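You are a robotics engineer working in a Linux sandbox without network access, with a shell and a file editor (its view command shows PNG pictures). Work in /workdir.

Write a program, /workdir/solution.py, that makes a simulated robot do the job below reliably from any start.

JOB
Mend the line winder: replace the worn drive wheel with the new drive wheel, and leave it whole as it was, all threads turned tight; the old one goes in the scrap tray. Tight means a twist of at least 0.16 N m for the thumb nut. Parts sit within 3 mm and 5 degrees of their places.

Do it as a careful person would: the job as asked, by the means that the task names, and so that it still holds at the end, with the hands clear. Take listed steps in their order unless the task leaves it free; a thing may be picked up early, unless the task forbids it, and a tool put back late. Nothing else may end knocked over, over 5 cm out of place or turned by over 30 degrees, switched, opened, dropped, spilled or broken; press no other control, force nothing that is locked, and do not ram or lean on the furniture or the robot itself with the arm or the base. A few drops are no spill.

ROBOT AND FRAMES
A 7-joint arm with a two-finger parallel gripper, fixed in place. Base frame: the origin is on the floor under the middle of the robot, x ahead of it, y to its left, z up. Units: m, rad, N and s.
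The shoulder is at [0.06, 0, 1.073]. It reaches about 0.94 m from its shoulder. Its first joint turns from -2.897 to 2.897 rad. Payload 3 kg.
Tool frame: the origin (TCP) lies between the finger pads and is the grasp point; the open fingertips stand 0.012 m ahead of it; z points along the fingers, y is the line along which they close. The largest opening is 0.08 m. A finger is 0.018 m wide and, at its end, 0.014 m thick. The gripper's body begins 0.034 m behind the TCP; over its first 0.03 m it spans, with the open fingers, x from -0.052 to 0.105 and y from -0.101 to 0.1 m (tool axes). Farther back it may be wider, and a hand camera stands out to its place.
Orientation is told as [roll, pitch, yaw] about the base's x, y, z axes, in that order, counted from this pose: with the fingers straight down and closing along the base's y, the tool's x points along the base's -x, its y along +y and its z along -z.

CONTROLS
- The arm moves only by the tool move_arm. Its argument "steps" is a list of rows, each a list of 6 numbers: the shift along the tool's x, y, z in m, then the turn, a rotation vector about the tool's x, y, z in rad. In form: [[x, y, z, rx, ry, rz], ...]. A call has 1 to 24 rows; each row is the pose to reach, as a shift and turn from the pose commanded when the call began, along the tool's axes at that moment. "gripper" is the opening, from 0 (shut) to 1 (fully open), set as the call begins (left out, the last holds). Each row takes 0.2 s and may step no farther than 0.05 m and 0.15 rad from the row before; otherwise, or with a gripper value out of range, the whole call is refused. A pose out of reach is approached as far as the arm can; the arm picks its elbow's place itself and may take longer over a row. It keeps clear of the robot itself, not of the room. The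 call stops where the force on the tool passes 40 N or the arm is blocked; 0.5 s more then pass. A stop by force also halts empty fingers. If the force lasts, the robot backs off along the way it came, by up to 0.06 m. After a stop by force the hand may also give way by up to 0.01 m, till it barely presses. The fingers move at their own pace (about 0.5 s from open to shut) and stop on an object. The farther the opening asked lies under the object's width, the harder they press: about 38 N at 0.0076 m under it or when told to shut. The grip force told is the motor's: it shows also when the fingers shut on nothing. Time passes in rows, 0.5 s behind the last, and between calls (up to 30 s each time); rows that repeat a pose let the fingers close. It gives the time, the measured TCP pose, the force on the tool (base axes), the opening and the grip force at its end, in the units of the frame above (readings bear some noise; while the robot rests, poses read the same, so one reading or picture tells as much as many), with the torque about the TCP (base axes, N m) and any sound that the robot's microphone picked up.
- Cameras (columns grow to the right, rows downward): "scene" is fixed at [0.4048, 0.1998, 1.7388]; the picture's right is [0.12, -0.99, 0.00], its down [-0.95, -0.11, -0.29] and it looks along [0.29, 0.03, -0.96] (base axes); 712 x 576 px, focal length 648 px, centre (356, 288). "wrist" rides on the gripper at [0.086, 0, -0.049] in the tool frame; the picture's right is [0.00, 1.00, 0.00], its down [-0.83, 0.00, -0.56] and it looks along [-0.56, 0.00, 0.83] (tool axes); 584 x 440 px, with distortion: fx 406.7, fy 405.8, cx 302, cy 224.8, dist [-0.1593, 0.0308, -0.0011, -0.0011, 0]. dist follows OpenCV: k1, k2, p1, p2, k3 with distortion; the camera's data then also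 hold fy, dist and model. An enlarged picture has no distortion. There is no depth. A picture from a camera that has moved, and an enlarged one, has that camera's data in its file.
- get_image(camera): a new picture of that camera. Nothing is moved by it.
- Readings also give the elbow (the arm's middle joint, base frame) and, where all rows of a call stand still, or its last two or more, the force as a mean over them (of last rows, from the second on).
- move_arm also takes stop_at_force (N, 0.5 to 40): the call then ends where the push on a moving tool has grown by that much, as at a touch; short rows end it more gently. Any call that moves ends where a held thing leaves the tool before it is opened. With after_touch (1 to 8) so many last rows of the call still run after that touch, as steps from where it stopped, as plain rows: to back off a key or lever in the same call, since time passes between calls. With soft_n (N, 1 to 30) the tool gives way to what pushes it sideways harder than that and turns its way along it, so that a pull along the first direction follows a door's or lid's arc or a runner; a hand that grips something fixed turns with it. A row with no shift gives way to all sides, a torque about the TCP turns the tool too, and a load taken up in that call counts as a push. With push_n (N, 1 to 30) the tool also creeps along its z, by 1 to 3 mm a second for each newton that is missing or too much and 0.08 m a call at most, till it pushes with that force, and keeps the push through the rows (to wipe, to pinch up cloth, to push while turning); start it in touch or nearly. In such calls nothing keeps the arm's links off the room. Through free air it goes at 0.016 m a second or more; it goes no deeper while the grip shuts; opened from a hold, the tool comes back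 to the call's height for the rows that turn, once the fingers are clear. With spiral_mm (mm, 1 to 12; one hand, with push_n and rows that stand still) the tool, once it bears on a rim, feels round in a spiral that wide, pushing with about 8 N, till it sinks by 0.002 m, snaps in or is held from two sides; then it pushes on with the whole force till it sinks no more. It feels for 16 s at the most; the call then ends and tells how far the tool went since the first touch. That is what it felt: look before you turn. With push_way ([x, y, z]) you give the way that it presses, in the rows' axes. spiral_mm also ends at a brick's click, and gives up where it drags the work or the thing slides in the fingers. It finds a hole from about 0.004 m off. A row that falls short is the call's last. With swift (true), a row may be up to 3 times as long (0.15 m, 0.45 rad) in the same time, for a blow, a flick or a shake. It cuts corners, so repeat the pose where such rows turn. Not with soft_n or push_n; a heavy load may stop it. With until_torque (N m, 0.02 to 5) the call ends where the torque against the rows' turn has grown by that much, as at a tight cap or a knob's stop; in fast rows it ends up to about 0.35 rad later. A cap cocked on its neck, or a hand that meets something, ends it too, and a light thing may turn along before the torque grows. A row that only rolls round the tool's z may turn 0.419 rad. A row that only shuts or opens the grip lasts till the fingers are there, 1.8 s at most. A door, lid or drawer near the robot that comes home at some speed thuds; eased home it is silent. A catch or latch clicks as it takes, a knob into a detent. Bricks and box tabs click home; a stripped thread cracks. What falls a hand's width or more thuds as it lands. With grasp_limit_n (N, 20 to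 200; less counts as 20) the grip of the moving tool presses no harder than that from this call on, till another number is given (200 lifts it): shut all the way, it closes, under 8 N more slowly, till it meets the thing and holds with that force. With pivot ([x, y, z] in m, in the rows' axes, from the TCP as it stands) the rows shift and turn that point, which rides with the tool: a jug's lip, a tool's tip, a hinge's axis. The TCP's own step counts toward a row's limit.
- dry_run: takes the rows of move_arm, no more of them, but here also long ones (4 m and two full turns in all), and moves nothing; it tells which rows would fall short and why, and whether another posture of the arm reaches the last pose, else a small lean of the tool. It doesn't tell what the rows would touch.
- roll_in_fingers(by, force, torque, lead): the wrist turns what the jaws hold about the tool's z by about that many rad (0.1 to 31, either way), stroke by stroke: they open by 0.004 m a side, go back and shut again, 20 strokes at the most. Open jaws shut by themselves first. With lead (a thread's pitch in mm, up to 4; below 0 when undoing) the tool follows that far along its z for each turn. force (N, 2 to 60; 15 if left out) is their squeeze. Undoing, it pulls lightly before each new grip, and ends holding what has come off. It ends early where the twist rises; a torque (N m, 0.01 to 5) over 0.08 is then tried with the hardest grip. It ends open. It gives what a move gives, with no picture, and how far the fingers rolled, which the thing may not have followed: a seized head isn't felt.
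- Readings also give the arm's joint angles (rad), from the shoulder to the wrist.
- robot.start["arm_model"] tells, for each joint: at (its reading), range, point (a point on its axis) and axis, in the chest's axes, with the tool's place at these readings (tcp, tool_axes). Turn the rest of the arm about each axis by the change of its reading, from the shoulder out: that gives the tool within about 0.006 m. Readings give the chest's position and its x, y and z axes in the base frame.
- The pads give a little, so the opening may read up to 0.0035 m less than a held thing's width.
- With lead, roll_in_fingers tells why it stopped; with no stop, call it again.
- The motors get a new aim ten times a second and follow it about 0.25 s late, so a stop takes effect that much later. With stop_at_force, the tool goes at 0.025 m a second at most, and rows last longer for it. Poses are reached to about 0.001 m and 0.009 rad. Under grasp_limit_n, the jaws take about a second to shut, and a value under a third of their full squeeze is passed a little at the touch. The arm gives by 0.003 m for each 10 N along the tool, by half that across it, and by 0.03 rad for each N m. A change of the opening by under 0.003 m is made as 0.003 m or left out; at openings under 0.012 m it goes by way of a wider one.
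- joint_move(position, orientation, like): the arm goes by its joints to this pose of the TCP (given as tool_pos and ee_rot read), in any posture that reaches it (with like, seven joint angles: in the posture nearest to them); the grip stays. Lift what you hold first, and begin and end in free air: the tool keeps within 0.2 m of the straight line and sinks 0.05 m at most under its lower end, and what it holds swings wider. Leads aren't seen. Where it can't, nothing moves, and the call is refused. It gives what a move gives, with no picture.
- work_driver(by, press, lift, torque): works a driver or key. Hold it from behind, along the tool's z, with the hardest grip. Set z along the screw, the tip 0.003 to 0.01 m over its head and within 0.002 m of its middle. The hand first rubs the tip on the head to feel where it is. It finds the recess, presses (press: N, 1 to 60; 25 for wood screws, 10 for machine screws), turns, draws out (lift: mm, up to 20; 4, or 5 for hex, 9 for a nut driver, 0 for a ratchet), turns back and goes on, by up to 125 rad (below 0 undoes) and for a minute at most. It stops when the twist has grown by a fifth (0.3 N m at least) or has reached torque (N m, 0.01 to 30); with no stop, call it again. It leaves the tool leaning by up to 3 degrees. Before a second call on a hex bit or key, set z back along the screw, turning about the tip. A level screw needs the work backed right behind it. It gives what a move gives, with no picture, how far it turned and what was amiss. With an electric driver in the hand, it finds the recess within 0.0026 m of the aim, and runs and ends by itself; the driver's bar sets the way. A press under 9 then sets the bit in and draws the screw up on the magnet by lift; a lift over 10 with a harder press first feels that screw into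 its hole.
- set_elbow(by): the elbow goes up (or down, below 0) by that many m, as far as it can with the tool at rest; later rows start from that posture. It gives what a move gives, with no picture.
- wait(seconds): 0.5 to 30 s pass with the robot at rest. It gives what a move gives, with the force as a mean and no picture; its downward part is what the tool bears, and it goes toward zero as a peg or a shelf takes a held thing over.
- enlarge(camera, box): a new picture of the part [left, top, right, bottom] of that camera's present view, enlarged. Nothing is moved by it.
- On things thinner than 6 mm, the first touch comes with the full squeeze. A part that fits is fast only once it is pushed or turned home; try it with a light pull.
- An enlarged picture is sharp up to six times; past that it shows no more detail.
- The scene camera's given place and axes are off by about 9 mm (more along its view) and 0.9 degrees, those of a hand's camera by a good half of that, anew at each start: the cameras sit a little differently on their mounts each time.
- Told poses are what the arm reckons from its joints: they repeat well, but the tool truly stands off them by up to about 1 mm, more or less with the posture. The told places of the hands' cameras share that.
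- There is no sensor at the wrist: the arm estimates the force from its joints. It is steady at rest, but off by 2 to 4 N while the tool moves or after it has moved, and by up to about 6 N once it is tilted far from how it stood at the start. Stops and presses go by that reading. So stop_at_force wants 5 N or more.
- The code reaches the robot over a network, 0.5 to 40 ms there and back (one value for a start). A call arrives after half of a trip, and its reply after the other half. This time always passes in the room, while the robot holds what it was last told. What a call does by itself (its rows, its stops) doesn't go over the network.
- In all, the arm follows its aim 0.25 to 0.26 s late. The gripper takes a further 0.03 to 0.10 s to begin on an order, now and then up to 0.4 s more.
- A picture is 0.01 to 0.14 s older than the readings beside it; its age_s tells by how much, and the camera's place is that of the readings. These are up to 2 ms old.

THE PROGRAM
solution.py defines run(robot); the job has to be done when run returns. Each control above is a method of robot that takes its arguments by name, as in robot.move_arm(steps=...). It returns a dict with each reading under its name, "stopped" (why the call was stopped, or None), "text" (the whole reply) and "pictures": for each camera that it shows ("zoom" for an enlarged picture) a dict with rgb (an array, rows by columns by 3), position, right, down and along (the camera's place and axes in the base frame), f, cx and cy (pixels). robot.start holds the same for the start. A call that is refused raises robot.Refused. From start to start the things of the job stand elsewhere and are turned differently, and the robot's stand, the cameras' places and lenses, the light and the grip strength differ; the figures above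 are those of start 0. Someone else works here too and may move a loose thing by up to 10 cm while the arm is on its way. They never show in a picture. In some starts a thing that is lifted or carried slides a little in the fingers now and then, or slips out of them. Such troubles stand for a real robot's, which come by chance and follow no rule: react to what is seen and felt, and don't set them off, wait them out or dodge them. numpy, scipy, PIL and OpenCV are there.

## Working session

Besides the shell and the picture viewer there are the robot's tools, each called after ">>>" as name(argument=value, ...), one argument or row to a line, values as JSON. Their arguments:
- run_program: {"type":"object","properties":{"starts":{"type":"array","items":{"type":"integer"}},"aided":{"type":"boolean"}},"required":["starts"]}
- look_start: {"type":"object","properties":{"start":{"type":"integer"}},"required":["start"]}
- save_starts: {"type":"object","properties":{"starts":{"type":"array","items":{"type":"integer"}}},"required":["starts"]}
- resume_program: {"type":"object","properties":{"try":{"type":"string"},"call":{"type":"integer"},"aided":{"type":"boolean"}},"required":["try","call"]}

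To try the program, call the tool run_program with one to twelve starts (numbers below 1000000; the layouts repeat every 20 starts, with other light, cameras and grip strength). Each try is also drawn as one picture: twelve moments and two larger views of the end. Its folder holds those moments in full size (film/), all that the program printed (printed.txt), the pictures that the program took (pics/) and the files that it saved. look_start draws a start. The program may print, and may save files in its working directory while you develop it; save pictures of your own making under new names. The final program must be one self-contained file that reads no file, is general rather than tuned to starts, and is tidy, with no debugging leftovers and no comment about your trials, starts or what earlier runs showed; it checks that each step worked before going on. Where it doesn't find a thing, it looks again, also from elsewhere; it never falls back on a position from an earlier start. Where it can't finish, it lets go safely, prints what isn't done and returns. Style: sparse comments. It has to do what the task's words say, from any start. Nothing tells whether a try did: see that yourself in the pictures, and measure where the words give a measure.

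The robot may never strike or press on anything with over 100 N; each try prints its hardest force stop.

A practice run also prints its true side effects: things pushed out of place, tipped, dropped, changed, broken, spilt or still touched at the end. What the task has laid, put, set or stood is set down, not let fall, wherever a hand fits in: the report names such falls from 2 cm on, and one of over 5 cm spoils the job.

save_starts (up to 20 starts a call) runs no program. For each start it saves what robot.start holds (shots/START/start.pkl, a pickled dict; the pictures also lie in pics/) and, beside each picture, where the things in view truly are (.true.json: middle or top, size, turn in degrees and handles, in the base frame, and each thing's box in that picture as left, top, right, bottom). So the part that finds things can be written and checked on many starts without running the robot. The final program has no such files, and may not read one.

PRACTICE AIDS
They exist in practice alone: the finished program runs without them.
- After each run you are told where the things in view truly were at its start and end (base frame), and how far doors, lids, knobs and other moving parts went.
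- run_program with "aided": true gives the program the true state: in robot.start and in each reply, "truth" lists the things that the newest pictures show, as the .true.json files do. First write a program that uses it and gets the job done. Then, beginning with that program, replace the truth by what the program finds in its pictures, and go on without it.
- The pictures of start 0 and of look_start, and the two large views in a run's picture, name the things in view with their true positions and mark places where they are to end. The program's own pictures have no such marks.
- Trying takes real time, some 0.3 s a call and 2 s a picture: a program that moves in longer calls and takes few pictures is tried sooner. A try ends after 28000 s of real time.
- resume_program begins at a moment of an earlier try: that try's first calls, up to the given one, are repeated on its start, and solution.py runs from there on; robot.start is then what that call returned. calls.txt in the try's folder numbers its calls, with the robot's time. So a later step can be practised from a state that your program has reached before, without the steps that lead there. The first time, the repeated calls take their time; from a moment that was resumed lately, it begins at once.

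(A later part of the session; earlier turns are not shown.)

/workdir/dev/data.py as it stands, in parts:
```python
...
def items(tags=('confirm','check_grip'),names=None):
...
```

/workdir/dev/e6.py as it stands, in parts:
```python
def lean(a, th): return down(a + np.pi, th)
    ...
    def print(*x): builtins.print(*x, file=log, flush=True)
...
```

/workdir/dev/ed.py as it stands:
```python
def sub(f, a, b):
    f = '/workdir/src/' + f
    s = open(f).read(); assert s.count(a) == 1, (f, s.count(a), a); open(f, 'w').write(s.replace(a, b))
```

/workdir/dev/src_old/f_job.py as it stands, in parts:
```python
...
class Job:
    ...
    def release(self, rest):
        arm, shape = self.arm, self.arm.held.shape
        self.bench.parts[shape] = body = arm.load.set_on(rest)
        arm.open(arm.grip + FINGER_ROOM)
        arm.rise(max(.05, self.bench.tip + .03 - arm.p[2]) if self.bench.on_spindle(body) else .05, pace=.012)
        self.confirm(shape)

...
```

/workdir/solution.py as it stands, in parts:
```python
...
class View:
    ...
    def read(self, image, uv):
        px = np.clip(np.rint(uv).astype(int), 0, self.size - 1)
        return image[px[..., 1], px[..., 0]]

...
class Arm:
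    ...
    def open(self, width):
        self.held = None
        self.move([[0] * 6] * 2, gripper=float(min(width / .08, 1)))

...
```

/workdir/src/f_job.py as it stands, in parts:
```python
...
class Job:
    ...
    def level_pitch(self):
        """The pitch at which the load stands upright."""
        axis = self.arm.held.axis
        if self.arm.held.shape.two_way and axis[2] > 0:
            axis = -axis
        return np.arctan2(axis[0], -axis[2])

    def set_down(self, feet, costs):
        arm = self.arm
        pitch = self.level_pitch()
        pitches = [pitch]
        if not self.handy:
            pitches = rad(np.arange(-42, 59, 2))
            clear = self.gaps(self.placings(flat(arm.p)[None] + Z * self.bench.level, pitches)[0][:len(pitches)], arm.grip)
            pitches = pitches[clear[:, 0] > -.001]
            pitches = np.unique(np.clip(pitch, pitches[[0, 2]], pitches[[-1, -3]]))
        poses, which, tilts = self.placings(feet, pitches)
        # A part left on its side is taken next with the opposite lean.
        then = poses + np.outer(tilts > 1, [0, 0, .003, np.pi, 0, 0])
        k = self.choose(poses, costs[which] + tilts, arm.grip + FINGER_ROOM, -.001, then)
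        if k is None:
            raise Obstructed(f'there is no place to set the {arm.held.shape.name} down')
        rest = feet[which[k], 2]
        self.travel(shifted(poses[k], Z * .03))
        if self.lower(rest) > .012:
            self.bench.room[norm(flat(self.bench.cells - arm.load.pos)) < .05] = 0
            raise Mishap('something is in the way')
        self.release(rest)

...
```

```bash
cd /workdir; cat src/c_vision.py
```

```text
# ---------------------------------------------------------------- pictures

WOOD = np.array([.17, -.31])        # log red/green and log blue/green of the bench


def sample(image, uv):
    uv = np.asarray(uv, np.float32)
    return cv2.remap(image, uv[..., 0], uv[..., 1], cv2.INTER_LINEAR, borderMode=cv2.BORDER_REPLICATE)


def axes_of(picture):
    u, _, vt = np.linalg.svd(np.array([picture['right'], picture['down'], picture['along']], float).T)
    return u @ vt


class View:
    """A picture with its camera's geometry; a wrist picture also knows the tool's pose."""

    def __init__(self, picture, tool=None, mount=None, opening=0.0, tint=(0.0, 0.0)):
        self.rgb = np.asarray(picture['rgb'])
        self.size = np.array(self.rgb.shape[1::-1])
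        self.f = np.array([picture['f'], picture.get('fy', picture['f'])])
        self.centre = np.array([picture['cx'], picture['cy']]) - 0.5
        self.dist = np.array(picture.get('dist', np.zeros(5)), float)
        self.eye, self.R = np.array(picture['position'], float), axes_of(picture)
        self.smooth = cv2.GaussianBlur(self.rgb.astype(np.float32), (0, 0), 0.7)
        self.clear = np.ones(self.rgb.shape[:2], np.uint8)
        self.tool, self.tint, self.cache = tool, tint, {}
        if tool is not None:
            self.mount_on(mount)
            self.mask_fingers(opening)

    def mount_on(self, mount):
        p, R = self.tool
        self.eye, self.R = p + R @ mount[0], R @ mount[1]

    def mask_fingers(self, opening):
        p, R = self.tool
        for side in (-1, 1):
            for ys, zs in (((0, .016), (-.008, .0125)), ((.009, .022), (-.016, -.004))):
                corners = grid((-.0105, .0105), side * (opening / 2 + np.array(ys)), zs)
                hull = cv2.convexHull(self.project(p + corners @ R.T).round().astype(np.int32))
                cv2.fillConvexPoly(self.clear, hull, 0)
        self.clear = cv2.erode(self.clear, np.ones((5, 5), np.uint8))

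    def project(self, points):
        q = (points - self.eye) @ self.R
        depth = np.maximum(q[..., 2], 1e-3)
        x, y = q[..., 0] / depth, q[..., 1] / depth
        r2 = np.minimum(x * x + y * y, 1.5)
        k1, k2, p1, p2, k3 = self.dist
        gain = 1 + r2 * (k1 + r2 * (k2 + r2 * k3))
        bent = [x * gain + 2 * p1 * x * y + p2 * (r2 + 2 * x * x), y * gain + p1 * (r2 + 2 * y * y) + 2 * p2 * x * y]
        return np.clip(np.stack(bent, -1) * self.f + self.centre, -1e4, 1e4)

    def onto_plane(self, uv, z):
        K = np.array([[self.f[0], 0, self.centre[0]], [0, self.f[1], self.centre[1]], [0, 0, 1]])
        xy = cv2.undistortPoints(np.asarray(uv, float).reshape(-1, 1, 2), K, self.dist).reshape(-1, 2)
        rays = np.c_[xy, np.ones(len(xy))] @ self.R.T
        return self.eye + rays * ((z - self.eye[2]) / np.minimum(rays[:, 2], -1e-3))[:, None]

    def read(self, image, uv):
        px = np.clip(np.rint(uv).astype(int), 0, self.size - 1)
        return image[px[..., 1], px[..., 0]]

    def shows(self, uv):
        return ((uv > 3) & (uv < self.size - 4)).all(-1) & (self.read(self.clear, uv) > 0)

    def chroma(self):
        r, g, b = np.moveaxis(self.smooth + 8, 2, 0)
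        return np.log(r / g) - self.tint[0], np.log(b / g) - self.tint[1]

    def balance(self, bench_points):
        """Takes out the camera's colour cast, judging by the wood of the bench."""
        uv = self.project(bench_points)
        self.tint = self.tint + np.median([self.read(c, uv[self.shows(uv)]) for c in self.chroma()], 1) - WOOD
        self.cache.clear()
        return self.tint

    def colour(self, name):
        if name not in self.cache:
            red, blue = self.chroma()
            light = self.smooth.max(2) + 8
            wood = (abs(red - WOOD[0]) < .12) & (abs(blue - WOOD[1]) < .15) & (red + blue < -.03)
            level = np.percentile(light[wood], 60) if wood.mean() > .02 else 150
            grey = (abs(red - .03) < .12) & (abs(blue) < .17)
            self.cache.update(
                wood=wood, grey=grey, white=grey & (light > 1.05 * level),
                green=(red < -.08) & (blue < -.12), magenta=(red > .45) & (blue > .1),
                orange=(red > .5) & (blue < -.3),
                gold=(abs(red - .22) < .3) & ((blue < -.55) | (light > 250) & (blue < -.1)),
                black=(abs(red - .03) < .13) & (blue > -.17) & (light < .55 * level),
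                dull=(abs(red - .05) < .15) & (blue > -.24) & (light < .8 * level))
        return self.cache[name] & (self.clear > 0)

    def blobs(self, name, size, count):
        """The pixels at which this colour is denser than farther out, the most marked first."""
        near, far = (cv2.GaussianBlur(self.colour(name).astype(np.float32), (0, 0), k * size) for k in (.5, 1.5))
        density, found = near - far, []
        while len(found) < count and density.max() > .07:
            found.append(cv2.minMaxLoc(density)[3])
            cv2.circle(density, found[-1], int(1.5 * size), 0, -1)
        return np.array(found, float).reshape(-1, 2)

    def ridges(self):
        """Edge strength for eight directions of the normal, spread over a few pixels."""
        if 'ridges' not in self.cache:
            gx, gy = (cv2.Sobel(self.smooth, cv2.CV_32F, *d) / 8 for d in ((1, 0), (0, 1)))
            scale = .1 * (self.smooth.mean(2) + 30)
            maps = [norm(gx * np.cos(a) + gy * np.sin(a)) / scale for a in np.arange(8) * np.pi / 8]
            maps = [np.clip(maps[k] - 1.5 * maps[(k + 4) % 8] - .15, 0, 1).astype(np.float32) for k in range(8)]
            spread = np.ones((5, 5), np.uint8)
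            self.cache['ridges'] = np.stack([cv2.GaussianBlur(cv2.dilate(m, spread), (0, 0), 1.5) for m in maps])
        return self.cache['ridges']

    def hidden(self, points, bodies):
        hit = ~self.shows(self.project(points))
        for body in bodies:
            start = body.to_own(points)
            way = body.to_own(self.eye) - start
            rise = np.where(abs(way[:, 2]) < 1e-9, 1e-9, way[:, 2])
            nearest = -(start[:, :2] * way[:, :2]).sum(1) / ((way[:, :2] ** 2).sum(1) + 1e-12)
            for r, z0, z1 in body.shape.solids:
                a, b = (z0 + 4e-4 - start[:, 2]) / rise, (z1 - 4e-4 - start[:, 2]) / rise
                first, last = np.maximum(np.minimum(a, b), 0), np.minimum(np.maximum(a, b), 1)
                t = np.clip(nearest, first, last)
                hit |= (first < last) & (norm(start[:, :2] + t[:, None] * way[:, :2]) < r - 4e-4)
        return hit

    def outline(self, body, others=()):
        """The visible edge points of a body in its own frame, and their normals in the picture."""
        lines = [circle(r, z, int(np.clip(r * 2500, 24, 120))) for r, z in body.shape.rings]
        eye = body.to_own(self.eye)
        for r, z0, z1 in body.shape.solids:
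            if z1 - z0 > .008 and norm(eye[:2]) > 2 * r:
                heights = np.arange(z0 + .002, z1 - .001, .002)
                for side in (-1, 1):
                    at = r * heading(bearing(eye) + side * np.arccos(r / norm(eye[:2])))
                    lines.append((at + heights[:, None] * Z, np.tile(Z, (len(heights), 1))))
        points, along = (np.concatenate(a) for a in zip(*lines))
        keep = ~self.hidden(body.to_world(points), [body, *others])
        points, along = points[keep], along[keep]
        t = unit(self.project(body.to_world(points + 1e-4 * along)) - self.project(body.to_world(points)))
        return points, np.stack([-t[:, 1], t[:, 0]], 1)

    def painted(self, body, others=()):
        points = body.to_world(np.concatenate([circle(r, z, 20)[0] for r, z in body.shape.skin]))
        return self.project(points[~self.hidden(points, [body, *others])])

    def seek(self, uv, normals, reach):
        """The offset of the best edge along each normal, and how far it can be trusted."""
        if not len(uv):
            return np.zeros(0), np.zeros(0)
        steps = np.arange(-reach - 1, reach + 1.01, .5)
        across = uv[:, None] + steps[None, :, None] * normals[:, None]
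        along = np.stack([normals[:, 1], -normals[:, 0]], 1)[:, None]
        profile = sum(sample(self.smooth, across + k * along) for k in (-1.5, 0, 1.5)) / 3
        g, steps = norm(profile[:, 2:] - profile[:, :-2]), steps[2:-2]
        peaks = (g[:, 1:-1] >= g[:, 2:]) & (g[:, 1:-1] > g[:, :-2])
        merit = peaks * np.sqrt(g[:, 1:-1]) * np.exp(-.5 * (steps / reach) ** 2)
        k, i = merit.argmax(1), np.arange(len(uv))
        a, b, c = g[i, k], g[i, k + 1], g[i, k + 2]
        offset = steps[k] + .25 * np.clip((c - a) / (2 * b - a - c + 1e-9), -1, 1)
        contrast = b / (profile.mean((1, 2)) + 30)
        return offset, np.clip((contrast - .02) / .06, 0, 1) * peaks.any(1)


# ---------------------------------------------------------------- fitting shapes to pictures

def support(views, body, others):
    """For each visible edge point of a body, how well the pictures bear it out."""
    edges = []
    for view in views:
        points, normals = view.outline(body, others)
        offset, trust = view.seek(view.project(body.to_world(points)), normals, 2.5)
        edges.append(trust * np.exp(-(offset / 1.3) ** 2))
    return np.concatenate(edges)


def agreement(views, body, others=()):
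    """How well a body matches the pictures' edges and colours, from 0 to 1."""
    edges = support(views, body, others)
    paint = np.concatenate([view.read(view.colour(body.shape.paint), view.painted(body, others)) for view in views])
    return edges.sum() / max(len(edges), 40) * min(1.0, .3 + (paint.sum() + 4) / (len(paint) + 5))


def best_shift(views, body, shifts, others=()):
    """Among the shifts of a body, the one that roughly suits the pictures best: (merit, body)."""
    edges, paint, n_edges, n_paint = 0, 0, 0, 0
    for view in views:
        points, normals = (a[::2] for a in view.outline(body, others))
        slide = (view.project(body.pos + shifts) - view.project(body.pos))[:, None]
        px = np.clip(np.rint(view.project(body.to_world(points)) + slide).astype(int), 0, view.size - 1)
        bins = np.rint(bearing(normals) * 8 / np.pi).astype(int) % 8
        spots = view.painted(body, others)
        edges = edges + view.ridges()[bins, px[..., 1], px[..., 0]].sum(1)
        paint = paint + view.read(view.colour(body.shape.paint), spots + slide).sum(1)
        n_edges, n_paint = n_edges + len(bins), n_paint + len(spots)
    merit = edges / max(n_edges, 20) + .5 * paint / max(n_paint, 8)
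    return merit.max(), body.moved(shifts[merit.argmax()])


def edge_marks(view, body, others, reach):
    """Points of a body, the pixels where the nearest edges put them, and the weighted directions that count."""
    points, normals = view.outline(body, others)
    uv = view.project(body.to_world(points))
    offset, trust = view.seek(uv, normals, reach)
    return points, uv + offset[:, None] * normals, normals * trust[:, None] * 4 / reach


def place_marks(view, body, others, reach):
    """The same for the body's middle, sought within a reach in metres."""
    steps = span(reach, reach / 12)
    uv = view.project(best_shift([view], body, grid(steps, steps, [0]) @ view.R.T, others)[1].pos)
    return body.to_own(body.pos)[None], uv, np.eye(2) * view.shows(view.project(body.pos)) * .002 / reach


def adjust(views, build, first, sigma, reaches, others=(), marker=edge_marks):
    """Tunes x, held near its first value by sigma, till the bodies build(x) suit the pictures."""
    scale = np.diag(np.asarray(sigma, float))[:, np.nonzero(sigma)[0]]
    u, steps = np.zeros(scale.shape[1]), np.eye(scale.shape[1])
    for reach in reaches:
        bodies = build(first + scale @ u)
        marks = [(view, k, *marker(view, body, [*others, *(b for b in bodies if b is not body)], reach))
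                 for view in views for k, body in enumerate(bodies)]

        def misfit(u):
            now = build(first + scale @ u)
            return np.concatenate([((v.project(now[k].to_world(p)) - uv) * n).sum(1) for v, k, p, uv, n in marks])

        gaps, change = misfit(u), np.zeros_like(u)
        slopes = np.array([misfit(u + .01 * step) - gaps for step in steps]) / .01
        for _ in range(8):
            weighted = slopes / (1 + (gaps + change @ slopes) ** 2)
            change = -np.linalg.solve(weighted @ slopes.T + steps, weighted @ gaps + u)
        u = u + change
    return first + scale @ u


def polish(views, body, sigma, others=(), axes=np.eye(3)):
    """Refines a body; sigma bounds three shifts and three turns along the given axes: (agreement, body)."""
    def build(x):
        return [Body(body.shape, body.pos + axes @ x[:3], turn(axes @ x[3:]) @ body.axis)]

    fitted, = build(adjust(views, build, np.zeros(6), sigma, (6, 4, 3, 2), others))
    return agreement(views, fitted, others), fitted


def match(views, guesses, shifts, sigma, others=(), axes=np.eye(3), tries=3):
    """The guess that, shifted and refined, agrees best with the pictures: (agreement, body)."""
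    rough = sorted((best_shift(views, guess, shifts, others) for guess in guesses), key=lambda m: -m[0])
    return max((polish(views, body, sigma, others, axes) for _, body in rough[:tries]), key=lambda m: m[0])


def share(views, points, colour, bodies=()):
    """For each point, the share of the pictures showing it that show this colour there; nan if none shows it."""
    row, hits, seen = points.reshape(-1, 3), 0, 0
    for view in views:
        shown = ~view.hidden(row, bodies)
        hits, seen = hits + (shown & view.read(view.colour(colour), view.project(row))), seen + shown
    return (hits / np.where(seen > 0, seen, np.nan)).reshape(points.shape[:-1])


def find_crank(view):
    """The point of the bench under the green disc, from the disc's outline and size; or None."""
    mask = cv2.morphologyEx(view.colour('green').astype(np.uint8), cv2.MORPH_OPEN, np.ones((5, 5), np.uint8))
    contours, _ = cv2.findContours(mask, cv2.RETR_EXTERNAL, cv2.CHAIN_APPROX_NONE)
    chance, found = np.random.default_rng(0), []
    for contour in sorted(contours, key=cv2.contourArea)[-4:]:
        rim = view.onto_plane(contour, view.eye[2] - 1)
        triples = rim[chance.integers(len(rim), size=(300, 3)), :2]
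        system = np.concatenate([2 * triples, np.ones((300, 3, 1))], -1)
        middles = (np.linalg.pinv(system) @ (triples ** 2).sum(-1, keepdims=True))[:, :2, 0]
        radii = norm(triples[:, 0] - middles) + 1e-6
        on_rim = abs(norm(rim[:, :2] - middles[:, None]) - radii[:, None]) < 1.5 / view.f[0]
        k = on_rim.sum(1).argmax()
        top = view.eye + np.r_[middles[k] - view.eye[:2], -1] * CRANK.radius / radii[k]
        if .5 < top[2] < 1.1:
            guess = standing(CRANK, top - Z * (CRANK.seat + CRANK.height))
            found.append(polish([view], guess, [.02, .02, .02, 0, 0, 0]))
    score, crank = max(found, key=lambda m: m[0], default=(0, None))
    return crank.foot - Z * CRANK.seat if score > .3 else None
```

```bash
cd /workdir; cat dev/trace.py; echo ------; cat dev/flip.py; echo ------; cat dev/drop.py; echo ------; cat dev/t19.py; echo -----; cat dev/replay.py; echo -----; cat dev/lq dev/lg; cat dev/last.py; cat dev/ed.py; ls runs
```

```text
import pickle, sys, time, traceback
_log = open('log.txt', 'w'); _state = dict(t=0, truth={}, shots=[], depth=0, calls=0)
def L(*a): print('%5.0f #%d' % (_state['t'], _state['calls']), '  ' * _state['depth'], *a, file=_log, flush=True)
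def _f(v, n=3): return '[' + ' '.join(('%.' + str(n) + 'f') % x for x in v) + ']'
def _b(b):
    T = _state['truth'].get(b.shape.name)
    e = '' if not T else ' err' + _f((b.pos - T['centre']) * 1e3, 1) + ' ttilt %s' % T.get('tilt')
    return '%s %s tilt %.0f%s' % (b.shape.name.split()[0], _f(b.pos, 4), np.degrees(tilt_of(b.axis)), e)
def _s(x):
    if isinstance(x, Body): return _b(x)
    if isinstance(x, Shape): return x.name
    if isinstance(x, np.ndarray): return _f(x.ravel()) if x.size < 7 else 'arr%d' % len(x)
    if isinstance(x, (tuple, list)): return '(' + ', '.join(_s(y) for y in x[:4]) + ')'
    if isinstance(x, float): return '%.4f' % x
    return str(x)[:30] if isinstance(x, (str, int, bool, np.integer, np.bool_, type(None))) else ''
class _Robot:
    def __init__(s, r): s.r = r; s.start = r.start; s.Refused = r.Refused
    def __getattr__(s, n):
        def call(**k):
            o = getattr(s.r, n)(**k); _state['calls'] += 1
            if 'time_s' in o: _state['t'] = o['time_s']
            if n == 'get_image': _state['truth'] = {t['name']: t for t in o.get('truth', [])}
            tail = [l for l in o['text'].split('chest axes')[-1].split('\n')[1:] if not l.startswith(('hardest', 'stops so'))] if 'chest axes' in o['text'] else ''
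            if 'joint angles' in o: _state['q'] = o['joint angles']; abs(o['joint angles'][4]) > 1.9 and L('Q5', o['joint angles'])
            if n == 'dry_run' and 'short' in o['text']: L('DRY', o['text'][:150])
            elif n not in ('get_image', 'dry_run') and (o.get('stopped') or tail or n != 'move_arm' or 'until_torque' in k):
                L('!', n, o['tool_pos'], o['ee_rot'], 'F', o['contact_force'], 'T', o['ft_torque'], 'w', o['grip_width'], str(tail)[:230])
            return o
        return call
def _wrap(cls, name, brief=False):
    f = getattr(cls, name) if cls else globals()[name]
    def g(*a, **k):
        args = a[1:] if cls else ()
        if not brief: L(name, *[_s(x) for x in args]); _state['depth'] += 1
        try: r = f(*a, **k)
        except Exception as e:
            if not brief: _state['depth'] -= 1
            L(name, 'RAISED', type(e).__name__, e); raise
        if not brief: _state['depth'] -= 1
        if r is not None and not (name == 'match' and _state.get('quiet')): L(name, '->', _s(r))
        return r
    setattr(cls, name, g) if cls else globals().__setitem__(name, g)
_cand = Job.candidates
def _c(*a):
    _state['quiet'] = True; r = _cand(*a); _state['quiet'] = False; return r
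Job.candidates = _c
for n in 'survey search examine pick park scrap thread_on fasten back_off look_for_tray withdraw'.split(): _wrap(Job, n)
for n in 'candidates plan_grip lower calibrate'.split(): _wrap(Job, n, True)
_wrap(None, 'match', True)
_wrap(Bench, 'find_tray', True)
_look = Arm.look
def _l(self):
    v = _look(self)
    _state['shots'].append(dict(pose=self.pose, w=self.width, mount=self.mount, tint=self.tint, truth=_state['truth'], call=_state['calls'], tag=sys._getframe(1).f_code.co_name, held=None if not self.held else (self.held.shape.name, self.held.pos, self.held.axis)))
    pickle.dump(_state['shots'], open('shots.pkl', 'wb')); return v
Arm.look = _l
_run = run
def run(robot):
    try: _run(_Robot(robot))
    except Exception: L(traceback.format_exc()); raise
    L('END')
------

def _invert(self, shape):
    for n in range(5):
        try:
            if self.arm.held: self.park()
            body = self.locate(shape)
            L('INVERT', _b(body))
            if body.axis[2] < -.9: self.bench.parts.pop(shape); self.last_seen[shape] = body.pos; return
            body = self.bench.parts[shape] = body.reversed
            self.pick(body); self.park(); self.bench.parts.pop(shape, None)
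        except Mishap as e:
            L('invert mishap', e); self.bench.parts.pop(shape, None); self.back_off()
def _torque(self):
    arm, bench = self.arm, self.bench
    pose, w, _ = self.plan_grip(bench.parts[NUT]); arm.open(w + FINGER_ROOM)
    self.approach(bench.parts[NUT], pose); arm.shut(); arm.call(self.robot.wait, seconds=1)
    t0 = arm.reply['ft_torque'][2]; y0 = arm.pose[3]; out = []
    for k in range(26):
        arm.move([[0, 0, 0, 0, 0, .012]] * 4)
        arm.look(); T = _state['truth'].get('thumb nut', {})
        out.append('%.3f:%.2f:%s' % (y0 - arm.pose[3], arm.reply['ft_torque'][2] - t0, T.get('yaw')))
        if abs(arm.reply['ft_torque'][2] - t0) > .9: break
    L('TORQUE grip', arm.reply['grasp_force'], ' '.join(out)); arm.open(w + FINGER_ROOM)
def _steps(self):
    return [('s', self.survey, ()), ('n', self.bring, (NUT, self.park, self.parked)),
            ('i', _invert, (self, NUT)), ('n2', self.bring, (NUT, self.park, self.parked)),
            ('i2', _invert, (self, NEW)), ('w', self.bring, (NEW, self.park, self.parked)),
            ('f', self.bring, (NUT, self.fasten, lambda nut: self.tight)), ('t', _torque, (self,))]
Job.steps = _steps
------

_travel = Job.travel; _dropped = set(); _rng = []
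def _t(self, goal):
    arm = self.arm
    if not _rng: _rng.append(np.random.default_rng(int(abs(arm.mount[0]).sum() * 1e7)))
    key = arm.held and (arm.held.shape.name, WORN in self.bench.parts and not self.bench.on_spindle(self.bench.parts[WORN]))
    if key and key not in _dropped and not (key[0].startswith('worn') and len([k for k in _dropped if k[0] == key[0]])):
        _dropped.add(key)
        path = path_through([arm.pose, *self.route(goal)], .012)
        way = np.cumsum(norm(np.diff(np.r_[arm.pose[None], path][:, :3], axis=0)))
        n = int(np.searchsorted(way, _rng[0].uniform(0, way[-1]))) + 1
        first = max(n - 3, 0)
        if first: arm.go(*self.route(goal)[:0], *path[:first][::2], pace=.03)
        arm.go(path[first])
        L('DROP', key, 'from', _f(arm.load.pos), 'rel spindle', _f(arm.load.pos - self.bench.spindle), 'tilt %.0f' % np.degrees(tilt_of(arm.load.axis)))
        arm.held = None
        arm.note(self.robot.move_arm(steps=arm.rows(path[first:first + 4]), gripper=min((arm.grip + .03) / .08, 1)))
        raise Mishap('test drop')
    _travel(self, goal)
Job.travel = _t
def _fasten(self): self.thread_on(); self.tight = True
Job.fasten = _fasten
------
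exec(open('dev/replay.py').read())
import sys
rng=np.random.default_rng(int(sys.argv[1]))
class Done(Exception): pass
def place(arm,pose): arm.pose=np.array(pose); arm.p=arm.pose[:3]; arm.R=attitude(arm.pose[3:])
for run in sorted(glob.glob('runs/013_*'))[int(sys.argv[1])::2]:
    job=bench_of(run); B=job.bench; arm=job.arm=Arm.__new__(Arm); arm.mount=job.mount; arm.can_reach=lambda *a:True
    job.bad_poses=[]; job.access=None; job.handy=True
    job.route=lambda g:[g]
    for shape,gone in ((NUT,[NUT]),(DISC,[NUT,DISC]),(NEW,STACK),(SPOOL,[NUT,DISC,SPOOL])):
      for n in range(3):
        B.parts={s:standing(s,B.spindle) for s in STACK if s not in gone}
        while True:
            p=B.spindle+rng.uniform(-.2,.12)*B.along+rng.uniform(-.13,.12)*B.back
            axis=[-Z,heading(rng.uniform(0,6.3)),Z][n]
            if shape.two_way and n==0: axis=Z
            if n==2: p=B.spindle+heading(rng.uniform(0,6.3))*rng.uniform(.035,.06)
            b=Body(shape,p,axis).set_on(B.ground(p))
            if min(t.gap(b.hull+Z*.001).min() for t in B.bodies()+B.obstacles)>0: break
        out='%s %s u%.2f v%.2f r%.2f: %3.0f'%(run[-3:],shape.name[:4],(p-B.spindle)@B.along,(p-B.spindle)@B.back,norm(flat(p-SHOULDER)),np.degrees(tilt_of(b.axis))); t0=time.time()
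        place(arm,pose_of(B.spindle+Z*.3,attitude([1,0,0]))); arm.held=None; arm.width=.06
        for step in range(5):
            B.parts[shape]=b
            try:
                pose,w,op,job.handy=job.plan_grip(b); out+="*"*(op<w+.01)
                if job.handy: out+=' ok'; break
                del B.parts[shape]; place(arm,pose); arm.held=b.seen_from(arm.p,arm.R); arm.grip=arm.width=w
                def travel(g): place(arm,shifted(g,-Z*.03)); raise Done
                job.travel=travel
                try: job.park()
                except Done: pass
                b=arm.load; t=np.degrees(shape.tilt(b.axis)); out+=' (%.0f>%.0f) %.0f'%(np.degrees(pose[4]),np.degrees(arm.pose[4]),t); arm.held=None
                ax=Z if t<65 else unit(flat(b.axis)) if t<110 else -Z
                b=Body(shape,b.pos,ax).set_on(B.ground(b.pos))
            except Mishap as e: out+=' FAIL '+str(e)[-25:]; break
        print(out,'%.0fs'%(time.time()-t0),flush=True)
-----
exec(open('dev/data.py').read().split('M={')[0]); exec('def shots'+open('dev/data.py').read().split('def shots')[1].split('def items')[0])
import re
def bench_of(run):
    """the Bench as the survey leaves it"""
    S=shots(run); log=open(run+'/log.txt').read()
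    m=re.search(r'#(\d+) +calibrate -> \(True, \[(.*?)\], \[(.*?)\]',log)
    n=int(m[1]); mount=S[-1][0]['mount']; tint=S[-1][0]['tint']
    V=[view(h,f,mount) for h,f in S if h['call']<=n]
    for v in V: v.tint=tint
    V=V[-10:]
    job=Job.__new__(Job); job.arm=type('A',(),dict(mount=mount))()
    sp,cr=(np.array(m[k].split(),float) for k in (2,3))
    good,sp,cr=job.calibrate(V,sp,cr)
    b=job.bench=Bench(sp,cr); b.find_knob(V); b.find_tray(V[:3],b.bodies()); b.find_card(V[:4]); b.map_room(V[:4])
    job.mount=job.arm.mount; job.tint=tint
    return job
def examines(run):
    """(shape, guess, shots) of each examine"""
    S=shots(run); L=open(run+'/log.txt').read().split('\n')
    for i,l in enumerate(L):
        m=re.search(r'#(\d+) +examine (\w+) \[(.*?)\] tilt (\d+)',l)
        if not m: continue
        e=[re.search(r'#(\d+) +examine ->',x) for x in L[i:]]; e=[x for x in e if x]
        if not e: continue
        shape=[s for k,s in SHAPES.items() if k.startswith(m[2])][0]
        yield shape,np.array(m[3].split(),float),[x for x in S if int(m[1])<x[0]['call']<=int(e[0][1])]
-----
#!/bin/bash
# condensed log
dev/lg $1 ${2:-0} ${3:-99999} ${4:-150} | grep -v -E "match ->|^ *[0-9]+ #[0-9]+ +(search|examine|Q5|back_off) [a-z\[]|search ->|back_off|TOUCH|roll_in|INVERT|candidates|pick [a-z]"
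#!/bin/bash
# usage: lg run from to
sed 's/stopped: //; s/the force on the tool changed by as much as was asked.*/TOUCH/; s/; the commanded pose.*//; s/ T \[[^]]*\]//; s/ ttilt/ tt/g; s/would fall short: //' runs/$1/log.txt | awk -v a=${2:-0} -v b=${3:-99999} '$1>=a && $1<=b' | cut -c1-${4:-170}
exec(open('dev/data.py').read().split('M={')[0]); exec('def shots'+open('dev/data.py').read().split('def shots')[1].split('def items')[0])
import sys
ims=[]
for a in sys.argv[1:]:
    r,k=a.split(':'); S=shots('runs/'+r)
    s,f=S[int(k)] if int(k)<0 else [x for x in S if x[0]['call']>=int(k)][0]
    ims.append(np.array(Image.open(f).convert('RGB')))
sheet(ims,2)
def sub(f, a, b):
    f = '/workdir/src/' + f
    s = open(f).read(); assert s.count(a) == 1, (f, s.count(a), a); open(f, 'w').write(s.replace(a, b))
002_start0
003_start2
004_start0
005_start1
005_start3
005_start4
005_start5
005_start6
005_start7
005_start8
005_start9
006_start0
007_start0
008_start1
008_start10
008_start13
008_start15
008_start16
008_start17
008_start18
008_start19
008_start3
008_start4
008_start6
008_start9
009_start0
009_start13
009_start16
009_start19
010_start16
011_start18
012_start101
012_start102
012_start103
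012_start104
012_start105
012_start106
012_start13
012_start16
013_start107
013_start108
013_start109
013_start110
013_start111
013_start112
013_start114
013_start115
014_start120
014_start127
014_start128
014_start129
014_start130
014_start131
014_start132
014_start134
014_start135
014_start137
014_start138
014_start139
015_start140
015_start141
015_start142
015_start143
015_start144
015_start145
```

```bash
cd /workdir; python - <<'E'
exec(open('dev/ed.py').read())
sub('f_job.py','''        arm = self.arm
        pitch = self.level_pitch()
        pitches = [pitch]
''','''        arm, shape = self.arm, self.arm.held.shape
        pitch = self.level_pitch()
        pitches = [pitch]
''')
sub('f_job.py','''        # A part left on its side is taken next with the opposite lean.
        then = poses + np.outer(tilts > 1, [0, 0, .003, np.pi, 0, 0])
''','''        # The part will be taken up again: in the working grip or, if left on its side, with the opposite lean.
        then = np.c_[feet[which] + Z * shape.hold[0], poses[:, 3:] * [1, 0, 0] + [0, shape.lean, 0]]
        then[tilts > 1] = poses[tilts > 1] + [0, 0, .003, np.pi, 0, 0]
''')
sub('f_job.py',"f'there is no place to set the {arm.held.shape.name} down'","f'there is no place to set the {shape.name} down'")
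E
cat src/*.py > solution.py; head -20 dev/data.py; (ulimit -v 3500000; OMP_NUM_THREADS=1 timeout 500 python dev/t19.py 0 > /tmp/a0.txt 2>&1 & OMP_NUM_THREADS=1 timeout 500 python dev/t19.py 1 > /tmp/a1.txt 2>&1; wait); cat /tmp/a0.txt /tmp/a1.txt
```

```text
exec(open('dev/lib.py').read())
import collections
M={**pickle.load(open('dev/mounts0.pkl','rb')),**pickle.load(open('dev/mounts1.pkl','rb'))}
def shots(run):
    SH=pickle.load(open(run+'/shots.pkl','rb'))
    files=sorted((f for f in glob.glob(run+'/pics/*_wrist.png') if not os.path.basename(f).startswith('000')),key=lambda f:int(os.path.basename(f).split('_')[0]))
    return list(zip(SH,files))
def view(s,f,m=None):
    pic=json.load(open(f[:-4]+'.json')); pic['rgb']=np.array(Image.open(f).convert('RGB'))
    v=View(pic,(s['pose'][:3],attitude(s['pose'][3:])),m or s['mount'],s['w'],s['tint']); v.shot=s; return v
def items(tags=('confirm','check_grip'),names=None):
  for r,(m,s,c) in M.items():
    V=shots(r); Tsp=[h['truth']['wound spool']['centre'] for h,f in V if 'wound spool' in h['truth']][0]
    off=s-np.r_[Tsp[:2],.74]; n=collections.Counter()
    for h,f in V[10:]:
        tag=h['tag']; p=h['pose'][:3]
        if tag not in tags: continue
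        tr={k:Body(SHAPES[k],np.array(t['centre'])+off) for k,t in h['truth'].items() if k in SHAPES and t.get('tilt',0)<3}
        if not tr: continue
        k=min(tr,key=lambda k:norm(tr[k].foot+Z*SHAPES[k].hold[0]-p)+9*(bool(h['held']) and h['held'][0]!=k))
107 thum u0.00 v-0.06 r0.68: 180 (-42>50) 88 (-26>50) 13 ok 1s
107 thum u-0.19 v0.07 r0.91:  90 FAIL e the hand cannot take it 0s
107 thum u-0.05 v0.02 r0.78:   0* (-18>-18) 0 ok 2s
107 clam u-0.20 v0.08 r0.92:   0 FAIL e the hand cannot take it 0s
107 clam u0.03 v-0.09 r0.65:  90 FAIL e the hand cannot take it 1s
107 clam u-0.02 v-0.04 r0.71:   0 (15>15) 0 ok 1s
107 new  u-0.16 v0.05 r0.87: 180 (48>-32) 100 (-30>50) 10 ok 1s
107 new  u-0.10 v-0.01 r0.79:  90 (-14>52) 23 ok 0s
107 new  u-0.04 v0.02 r0.78:   0 ok 0s
107 woun u-0.00 v0.12 r0.85:   0 (24>24) 0 ok 0s
107 woun u-0.05 v0.06 r0.82:  90 (-14>58) 17 ok 0s
107 woun u-0.03 v-0.04 r0.72:   0 ok 0s
109 thum u0.10 v-0.10 r0.54: 180 (-30>52) 98 (51>-30) 6 ok 2s
109 thum u0.10 v0.11 r0.74:  90 (-12>50) 28 ok 1s
109 thum u0.01 v0.06 r0.72:   0 (-18>-18) 0 ok 1s
109 clam u-0.13 v0.07 r0.80:   0 (-9>-9) 0 ok 1s
109 clam u-0.11 v0.00 r0.74:  90 (-20>50) 19 ok 1s
109 clam u0.04 v0.04 r0.69:   0 FAIL e the hand cannot take it 2s
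109 new  u-0.13 v-0.10 r0.67: 180 (-30>58) 92 (-36>50) 4 ok 1s
109 new  u-0.02 v-0.06 r0.63:  90 (40>-30) 18 ok 0s
109 new  u-0.02 v0.04 r0.72:   0 ok 0s
109 woun u0.08 v0.09 r0.72:   0 (3>3) 0 ok 1s
109 woun u-0.09 v0.12 r0.82:  90 (-20>58) 11 ok 1s
109 woun u-0.02 v-0.06 r0.63:   0 ok 0s
111 thum u-0.12 v-0.09 r0.70: 180 (-30>52) 98 (-26>50) 13 ok 1s
111 thum u0.03 v-0.09 r0.63:  90 FAIL e the hand cannot take it 1s
111 thum u0.02 v0.04 r0.75:   0 FAIL e the hand cannot take it 1s
111 clam u-0.03 v-0.11 r0.64:   0 ok 0s
111 clam u-0.02 v-0.13 r0.61:  90 (-33>50) 7 ok 1s
111 clam u-0.05 v0.00 r0.74:   0 (12>12) 0 ok 1s
111 new  u-0.16 v-0.11 r0.71: 180 (-30>58) 92 (57>-30) 3 ok 1s
111 new  u-0.15 v0.04 r0.82:  90 (-12>52) 26 ok 0s
111 new  u-0.03 v-0.02 r0.72:   0 ok 0s
111 woun u0.09 v-0.11 r0.58:   0 ok 0s
111 woun u0.08 v-0.11 r0.59:  90 (-36>54) 0 ok 0s
111 woun u-0.04 v-0.02 r0.72:   0 ok 0s
114 thum u-0.08 v-0.03 r0.70: 180 (-30>52) 98 (-32>50) 7 ok 1s
114 thum u-0.16 v-0.03 r0.74:  90 (-12>50) 28 ok 1s
114 thum u-0.03 v-0.05 r0.64:   0 (-24>-24) 0 ok 1s
114 clam u0.04 v0.10 r0.74:   0 FAIL e the hand cannot take it 1s
114 clam u-0.07 v-0.11 r0.62:  90 (-32>50) 7 ok 1s
114 clam u-0.00 v0.06 r0.72:   0 (12>12) 0 ok 1s
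114 new  u-0.01 v-0.12 r0.58: 180 (-30>58) 92 (-36>50) 4 ok 1s
114 new  u-0.15 v-0.03 r0.73:  90 (57>-30) 3 ok 0s
114 new  u-0.03 v-0.03 r0.66:   0 ok 0s
114 woun u-0.14 v0.09 r0.82:   0 (-15>-15) 0 ok 0s
114 woun u-0.04 v0.09 r0.78:  90 (0>-42) 48 ok 0s
114 woun u-0.01 v-0.04 r0.64:   0 ok 0s
108 thum u-0.04 v0.11 r0.76: 180 (-12>54) 114 (-30>52) 98 (-32>50) 7 ok 3s
108 thum u-0.19 v0.06 r0.80:  90 (-32>50) 7 ok 1s
108 thum u-0.03 v-0.03 r0.64:   0 (45>45) 0 ok 1s
108 clam u-0.04 v0.12 r0.77:   0 ok 0s
108 clam u-0.15 v0.11 r0.82:  90 (-20>50) 19 ok 1s
108 clam u0.00 v-0.06 r0.60:   0 (-15>-15) 0 ok 1s
108 new  u-0.19 v0.00 r0.75: 180 (-30>58) 92 (-36>50) 4 ok 1s
108 new  u-0.18 v0.03 r0.77:  90 (-32>50) 7 ok 1s
108 new  u-0.02 v-0.05 r0.61:   0 ok 0s
108 woun u-0.14 v0.07 r0.78:   0 ok 0s
108 woun u-0.17 v0.08 r0.81:  90 (-21>58) 11 ok 0s
108 woun u-0.03 v0.04 r0.70:   0 ok 0s
110 thum u-0.13 v0.03 r0.70: 180 (-30>52) 98 (-30>50) 10 ok 1s
110 thum u0.11 v-0.09 r0.48:  90 FAIL e the hand cannot take it 1s
110 thum u-0.03 v0.04 r0.66:   0 (36>36) 0 ok 1s
110 clam u-0.13 v0.08 r0.74:   0 ok 0s
110 clam u0.06 v-0.09 r0.50:  90 FAIL e the hand cannot take it 1s
110 clam u-0.00 v-0.04 r0.57:   0 (-42>-32) 10 ok 2s
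110 new  u-0.09 v0.01 r0.66: 180 (-30>58) 92 (-36>50) 4 ok 1s
110 new  u-0.18 v-0.07 r0.65:  90 (57>-30) 3 ok 0s
110 new  u-0.03 v-0.04 r0.59:   0 ok 0s
110 woun u-0.13 v-0.06 r0.63:   0 ok 0s
110 woun u-0.10 v0.01 r0.67:  90 (-33>57) 0 ok 1s
110 woun u0.01 v-0.06 r0.55:   0 ok 0s
112 thum u0.07 v-0.10 r0.60: 180 (-30>52) 98 (51>-30) 6 ok 2s
112 thum u-0.14 v-0.03 r0.76:  90 (-18>50) 22 ok 1s
112 thum u-0.00 v-0.05 r0.67:   0 (45>45) 0 ok 2s
112 clam u-0.03 v-0.05 r0.69:   0 (-9>-9) 0 ok 1s
112 clam u0.10 v-0.08 r0.60:  90 (-43>45) 0 ok 1s
112 clam u-0.05 v-0.01 r0.73:   0 (42>42) 0 ok 1s
112 new  u0.04 v-0.12 r0.59: 180 (-30>58) 92 (57>-30) 3 ok 1s
112 new  u-0.08 v-0.01 r0.75:  90 (-3>-36) 57 ok 0s
112 new  u-0.04 v-0.02 r0.72:   0 ok 0s
112 woun u-0.11 v0.07 r0.83:   0 (-15>-15) 0 ok 0s
112 woun u-0.18 v0.11 r0.90:  90 FAIL e the hand cannot take it 0s
112 woun u-0.02 v0.03 r0.76:   0 (6>6) 0 ok 1s
115 thum u0.10 v-0.09 r0.62: 180 (-30>52) 98 (51>-30) 6 ok 1s
115 thum u-0.15 v0.05 r0.89:  90 FAIL e the hand cannot take it 0s
115 thum u0.02 v0.04 r0.78:   0 FAIL e the hand cannot take it 1s
115 clam u0.10 v-0.12 r0.59:   0 ok 0s
115 clam u-0.08 v-0.11 r0.74:  90 (-33>50) 7 ok 1s
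115 clam u-0.01 v0.05 r0.80:   0 FAIL e the hand cannot take it 1s
115 new  u-0.08 v-0.13 r0.72: 180 (-30>54) 96 (51>-30) 6 ok 1s
115 new  u-0.13 v-0.03 r0.82:  90 (-24>50) 16 ok 0s
115 new  u-0.03 v-0.01 r0.77:   0 ok 0s
115 woun u-0.17 v0.11 r0.95:   0 FAIL e the hand cannot take it 0s
115 woun u-0.09 v-0.10 r0.75:  90 (-32>57) 0 ok 1s
115 woun u-0.02 v0.06 r0.81:   0 (-6>-6) 0 ok 0s
```

```bash
cd /workdir; ls runs/014_start120; tail -25 runs/014_start120/calls.txt | cut -c1-260; tail -22 runs/014_start120/log.txt | cut -c1-330; cat runs/014_start120/printed.txt
```

```text
calls.txt
film
film.png
log.txt
pics
printed.txt
shots.pkl
solution.py
223 516.7 s move_arm
224 517.7 s move_arm
225 518.6 s move_arm
226 522.1 s move_arm
227 523.4 s move_arm
228 524.6 s move_arm
229 525.9 s move_arm
230 527.0 s move_arm
231 528.5 s move_arm
232 528.5 s get_image
233 529.8 s move_arm
234 531.9 s move_arm
235 532.8 s move_arm
236 533.8 s move_arm
237 598.4 s roll_in_fingers
238 658.4 s roll_in_fingers
239 692.3 s roll_in_fingers
240 693.8 s move_arm
241 693.9 s dry_run
242 696.2 s move_arm
243 696.2 s get_image
244 696.4 s dry_run
245 698.7 s move_arm
246 698.7 s get_image
247 701.8 s move_arm
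  495 #205  pick thumb [0.7669 0.2010 0.7464] tilt 0 err[-1.1 -1.0 -0.6] ttilt 0
  495 #206    plan_grip -> ([0.767 0.201 0.753 2.094 0.000 0.000], 0.0290, True)
  500 #209    match -> (0.8159, thumb [0.7670 0.2014 0.7464] tilt 0 err[-1.0 -0.6 -0.6] ttilt 0)
  505 #213    match -> (0.7528, thumb [0.7673 0.2012 0.7464] tilt 0 err[-0.7 -0.8 -0.6] ttilt 0)
  511 #219    match -> (0.7095, thumb [0.7669 0.2016 0.7713] tilt 0 err[-1.1 -0.4 -0.7] ttilt 0)
  511 #219  fasten
  511 #219    thread_on
  515 #222      match -> (0.7249, thumb [0.7382 0.2997 0.8988] tilt 0 err[0.2 -0.3 -1.2] ttilt 0)
  522 #226      ! move_arm [0.7384, 0.2999, 0.8795] [0.002, 0.005, 1.227] F [1.5, -0.8, -1.5] T [0.09, 0.1, 0.23] w 0.0291 ["stopped in row 14: the force on the tool changed by as much as was asked; the commanded pose now lies on the row's line, as far along as the tool got"]
  523 #227      ! move_arm [0.7384, 0.2999, 0.8795] [0.002, -0.002, 1.222] F [1.7, -0.1, -0.6] T [0.09, 0.19, 0.2] w 0.0291 ["stopped in row 3: the force on the tool changed by as much as was asked; the commanded pose now lies on the row's line, as far along as the tool got"]
  525 #228      ! move_arm [0.7384, 0.2999, 0.8795] [0.002, -0.002, 1.222] F [1.7, 0.0, -0.7] T [0.09, 0.2, 0.2] w 0.0291 ["stopped in row 4: the force on the tool changed by as much as was asked; the commanded pose now lies on the row's line, as far along as the tool got"]
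  526 #229      ! move_arm [0.7384, 0.2999, 0.8795] [0.002, -0.002, 1.222] F [1.7, 0.0, -0.7] T [0.09, 0.2, 0.2] w 0.0291 ["stopped in row 3: the force on the tool changed by as much as was asked; the commanded pose now lies on the row's line, as far along as the tool got"]
  526 #229      lower -> 0.0004
  528 #232      match -> (0.8835, thumb [0.7383 0.3001 0.8719] tilt 0 err[-0.7 -0.9 -1.1] ttilt 0)
  598 #237    ! roll_in_fingers [0.7384, 0.3005, 0.8758] [-0.003, -0.01, -1.588] F [0.5, -0.6, -1.2] T [0.03, -0.08, 0.04] w 0.0458 ['fingers rolled: 18.5', 'strokes: 7']
  658 #238    ! roll_in_fingers [0.7386, 0.3006, 0.8724] [-0.014, -0.009, -1.599] F [0.6, 0.0, -0.4] T [-0.05, 0.02, -0.03] w 0.0446 ['fingers rolled: 15.708', 'strokes: 6']
  692 #239    ! roll_in_fingers [0.7385, 0.3001, 0.872] [0.009, 0.003, 2.114] F [-0.4, -0.2, -1.4] T [0.12, -0.1, 0.14] w 0.0448 ['fingers rolled: 3.473', 'strokes: 4', 'stopped: the twist at the wrist rose to the torque asked for']
  694 #240    examine thumb [0.7384 0.3002 0.8644] tilt 0 err[-0.6 -0.8 -8.6] ttilt 0
  699 #246      match -> (0.8573, thumb [0.7382 0.3001 0.8645] tilt 1 err[-0.8 -0.9 -0.5] ttilt 0)
  699 #246    examine -> (0.8537, thumb [0.7382 0.3001 0.8645] tilt 1 err[-0.8 -0.9 -0.5] ttilt 0)
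  699 #246  withdraw
  702 #247  END
The line winder is mended.
```

```bash
cd /workdir; cat > dev/undo.py <<'E'
def run(robot):
    def nut():
        o = robot.get_image(camera='wrist')
        t = [t for t in o['truth'] if t['name'] == 'thumb nut']
        return {k: v for k, v in t[0].items() if k not in ('name', 'box', 'size')} if t else None
    print('start', nut())
    for t in (.12, .16, .19, .22, .26, .32):
        o = robot.roll_in_fingers(by=-0.5, force=18, torque=t, lead=-1.25)
        print(t, o['text'].split('chest axes')[-1].split('\n')[1:], nut())
E
cp dev/undo.py solution.py
```

```text
(no output)
```

>>> resume_program(
  try="014_start120",
  call=239,
  aided=true,
)

```text
start 120: the program ran to its end; ended at 750 s after 13 calls; force stops 0; side effects: none; picture: runs/016_start120/film.png
truly, at the start (base frame, m): new drive wheel middle [0.895, 0.111, 0.753], turned -135.0 degrees; wound spool middle [0.739, 0.301, 0.821], turned -45.0 degrees; clamp disc middle [0.739, 0.301, 0.852], turned -45.0 degrees; thumb nut middle [0.739, 0.301, 0.865], turned -45.0 degrees; worn drive wheel middle [0.739, 0.301, 0.783], turned -45.0 degrees; scrap top [0.502, 0.495, 0.744], turned -45.0 degrees
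truly, at the end (base frame, m): new drive wheel middle [0.739, 0.301, 0.783], turned 22.0 degrees; wound spool middle [0.739, 0.301, 0.821], turned 30.0 degrees; clamp disc middle [0.739, 0.3, 0.852], turned -127.0 degrees; thumb nut middle [0.739, 0.301, 0.866], turned 35.0 degrees; worn drive wheel middle [0.502, 0.495, 0.757], turned -25.0 degrees; scrap top [0.502, 0.495, 0.744], turned -45.0 degrees; leaflet middle [0.877, 0.602, 0.873], turned -35.0 degrees; scrap tray middle [0.502, 0.495, 0.752], turned -45.0 degrees; card of kite line middle [0.99, -0.035, 0.748], turned 41.0 degrees; roll of tail ribbon middle [1.085, 0.053, 0.749], turned -45.0 degrees
truly, parts that move: brown mailer left inner wall turns from 90 (shut) to 0 (open) degrees: -0 at the start, -0 to -0 on the way, -0 at the end; brown mailer left wall top turns from 90 (shut) to 0 (open) degrees: -0 at the start, -0 to -0 on the way, -0 at the end; brown mailer left outer wall turns from 90 (shut) to 0 (open) degrees: -0 at the start, -0 to -0 on the way, -0 at the end; brown mailer left back ear turns from 90 (shut) to 0 (open) degrees: 0 at the start, 0 to 0 on the way, 0 at the end; brown mailer left front ear turns from 90 (shut) to 0 (open) degrees: -0 at the start, -0 to -0 on the way, -0 at the end; brown mailer left lid wing turns from 90 (shut) to 0 (open) degrees: 0 at the start, 0 to 0 on the way, 0 at the end
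start {'centre': [0.739, 0.301, 0.865], 'yaw': -30.0, 'tilt': 0, 'foot_top_z': [0.858, 0.872]}
0.12 ['fingers rolled: 0.0', 'strokes: 2', 'stopped: the twist at the wrist rose to the torque asked for'] {'centre': [0.739, 0.301, 0.865], 'yaw': -28.0, 'tilt': 0, 'foot_top_z': [0.858, 0.872]}
0.16 ['fingers rolled: 0.0', 'strokes: 2', 'stopped: the twist at the wrist rose to the torque asked for'] {'centre': [0.739, 0.301, 0.865], 'yaw': -27.0, 'tilt': 0, 'foot_top_z': [0.858, 0.872]}
0.19 ['fingers rolled: 0.0', 'strokes: 2', 'stopped: the twist at the wrist rose to the torque asked for'] {'centre': [0.739, 0.301, 0.865], 'yaw': -26.0, 'tilt': 0, 'foot_top_z': [0.858, 0.872]}
0.22 ['fingers rolled: -0.017', 'strokes: 2', 'stopped: the twist at the wrist rose to the torque asked for'] {'centre': [0.739, 0.301, 0.865], 'yaw': -22.0, 'tilt': 0, 'foot_top_z': [0.858, 0.872]}
0.26 ['fingers rolled: -0.506', 'strokes: 1'] {'centre': [0.739, 0.301, 0.866], 'yaw': 6.0, 'tilt': 0, 'foot_top_z': [0.859, 0.873]}
0.32 ['fingers rolled: -0.506', 'strokes: 1'] {'centre': [0.739, 0.301, 0.866], 'yaw': 35.0, 'tilt': 0, 'foot_top_z': [0.859, 0.873]}
```

```bash
cd /workdir; sed -i 's/for t in (.12, .16, .19, .22, .26, .32)/for t in (.24, .28, .32, .4, .5, .65, .8, 1.0)/; s/by=-0.5/by=1.5/; s/lead=-1.25/lead=1.25/' dev/undo.py; cp dev/undo.py solution.py
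```

```text
(no output)
```

>>> resume_program(
  try="014_start120",
  call=239,
  aided=true,
)

```text
start 120: the program ran to its end; ended at 804 s after 17 calls; force stops 0; side effects: none; picture: runs/017_start120/film.png
truly, at the start (base frame, m): new drive wheel middle [0.895, 0.111, 0.753], turned -135.0 degrees; wound spool middle [0.739, 0.301, 0.821], turned -45.0 degrees; clamp disc middle [0.739, 0.301, 0.852], turned -45.0 degrees; thumb nut middle [0.739, 0.301, 0.865], turned -45.0 degrees; worn drive wheel middle [0.739, 0.301, 0.783], turned -45.0 degrees; scrap top [0.502, 0.495, 0.744], turned -45.0 degrees
truly, at the end (base frame, m): new drive wheel middle [0.739, 0.301, 0.783], turned 22.0 degrees; wound spool middle [0.739, 0.301, 0.821], turned 30.0 degrees; clamp disc middle [0.739, 0.3, 0.852], turned -127.0 degrees; thumb nut middle [0.739, 0.301, 0.865], turned -30.0 degrees; worn drive wheel middle [0.502, 0.495, 0.757], turned -25.0 degrees; scrap top [0.502, 0.495, 0.744], turned -45.0 degrees; leaflet middle [0.877, 0.602, 0.873], turned -35.0 degrees; scrap tray middle [0.502, 0.495, 0.752], turned -45.0 degrees; card of kite line middle [0.99, -0.035, 0.748], turned 41.0 degrees; roll of tail ribbon middle [1.085, 0.053, 0.749], turned -45.0 degrees
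start {'centre': [0.739, 0.301, 0.865], 'yaw': -30.0, 'tilt': 0, 'foot_top_z': [0.858, 0.872]}
0.24 ['fingers rolled: 0.035', 'strokes: 2', 'stopped: the twist at the wrist rose to the torque asked for'] {'centre': [0.739, 0.301, 0.865], 'yaw': -30.0, 'tilt': 0, 'foot_top_z': [0.858, 0.872]}
0.28 ['fingers rolled: 0.017', 'strokes: 2', 'stopped: the twist at the wrist rose to the torque asked for'] {'centre': [0.739, 0.301, 0.865], 'yaw': -30.0, 'tilt': 0, 'foot_top_z': [0.858, 0.872]}
0.32 ['fingers rolled: 1.501', 'strokes: 2'] {'centre': [0.739, 0.301, 0.865], 'yaw': -30.0, 'tilt': 0, 'foot_top_z': [0.858, 0.872]}
0.4 ['fingers rolled: 1.501', 'strokes: 2'] {'centre': [0.739, 0.301, 0.865], 'yaw': -30.0, 'tilt': 0, 'foot_top_z': [0.858, 0.872]}
0.5 ['fingers rolled: 1.501', 'strokes: 2'] {'centre': [0.739, 0.301, 0.865], 'yaw': -30.0, 'tilt': 0, 'foot_top_z': [0.858, 0.872]}
0.65 ['fingers rolled: 1.501', 'strokes: 2'] {'centre': [0.739, 0.301, 0.865], 'yaw': -30.0, 'tilt': 0, 'foot_top_z': [0.858, 0.872]}
0.8 ['fingers rolled: 1.501', 'strokes: 2'] {'centre': [0.739, 0.301, 0.865], 'yaw': -30.0, 'tilt': 0, 'foot_top_z': [0.858, 0.872]}
1.0 ['fingers rolled: 1.501', 'strokes: 2'] {'centre': [0.739, 0.301, 0.865], 'yaw': -30.0, 'tilt': 0, 'foot_top_z': [0.858, 0.872]}
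```

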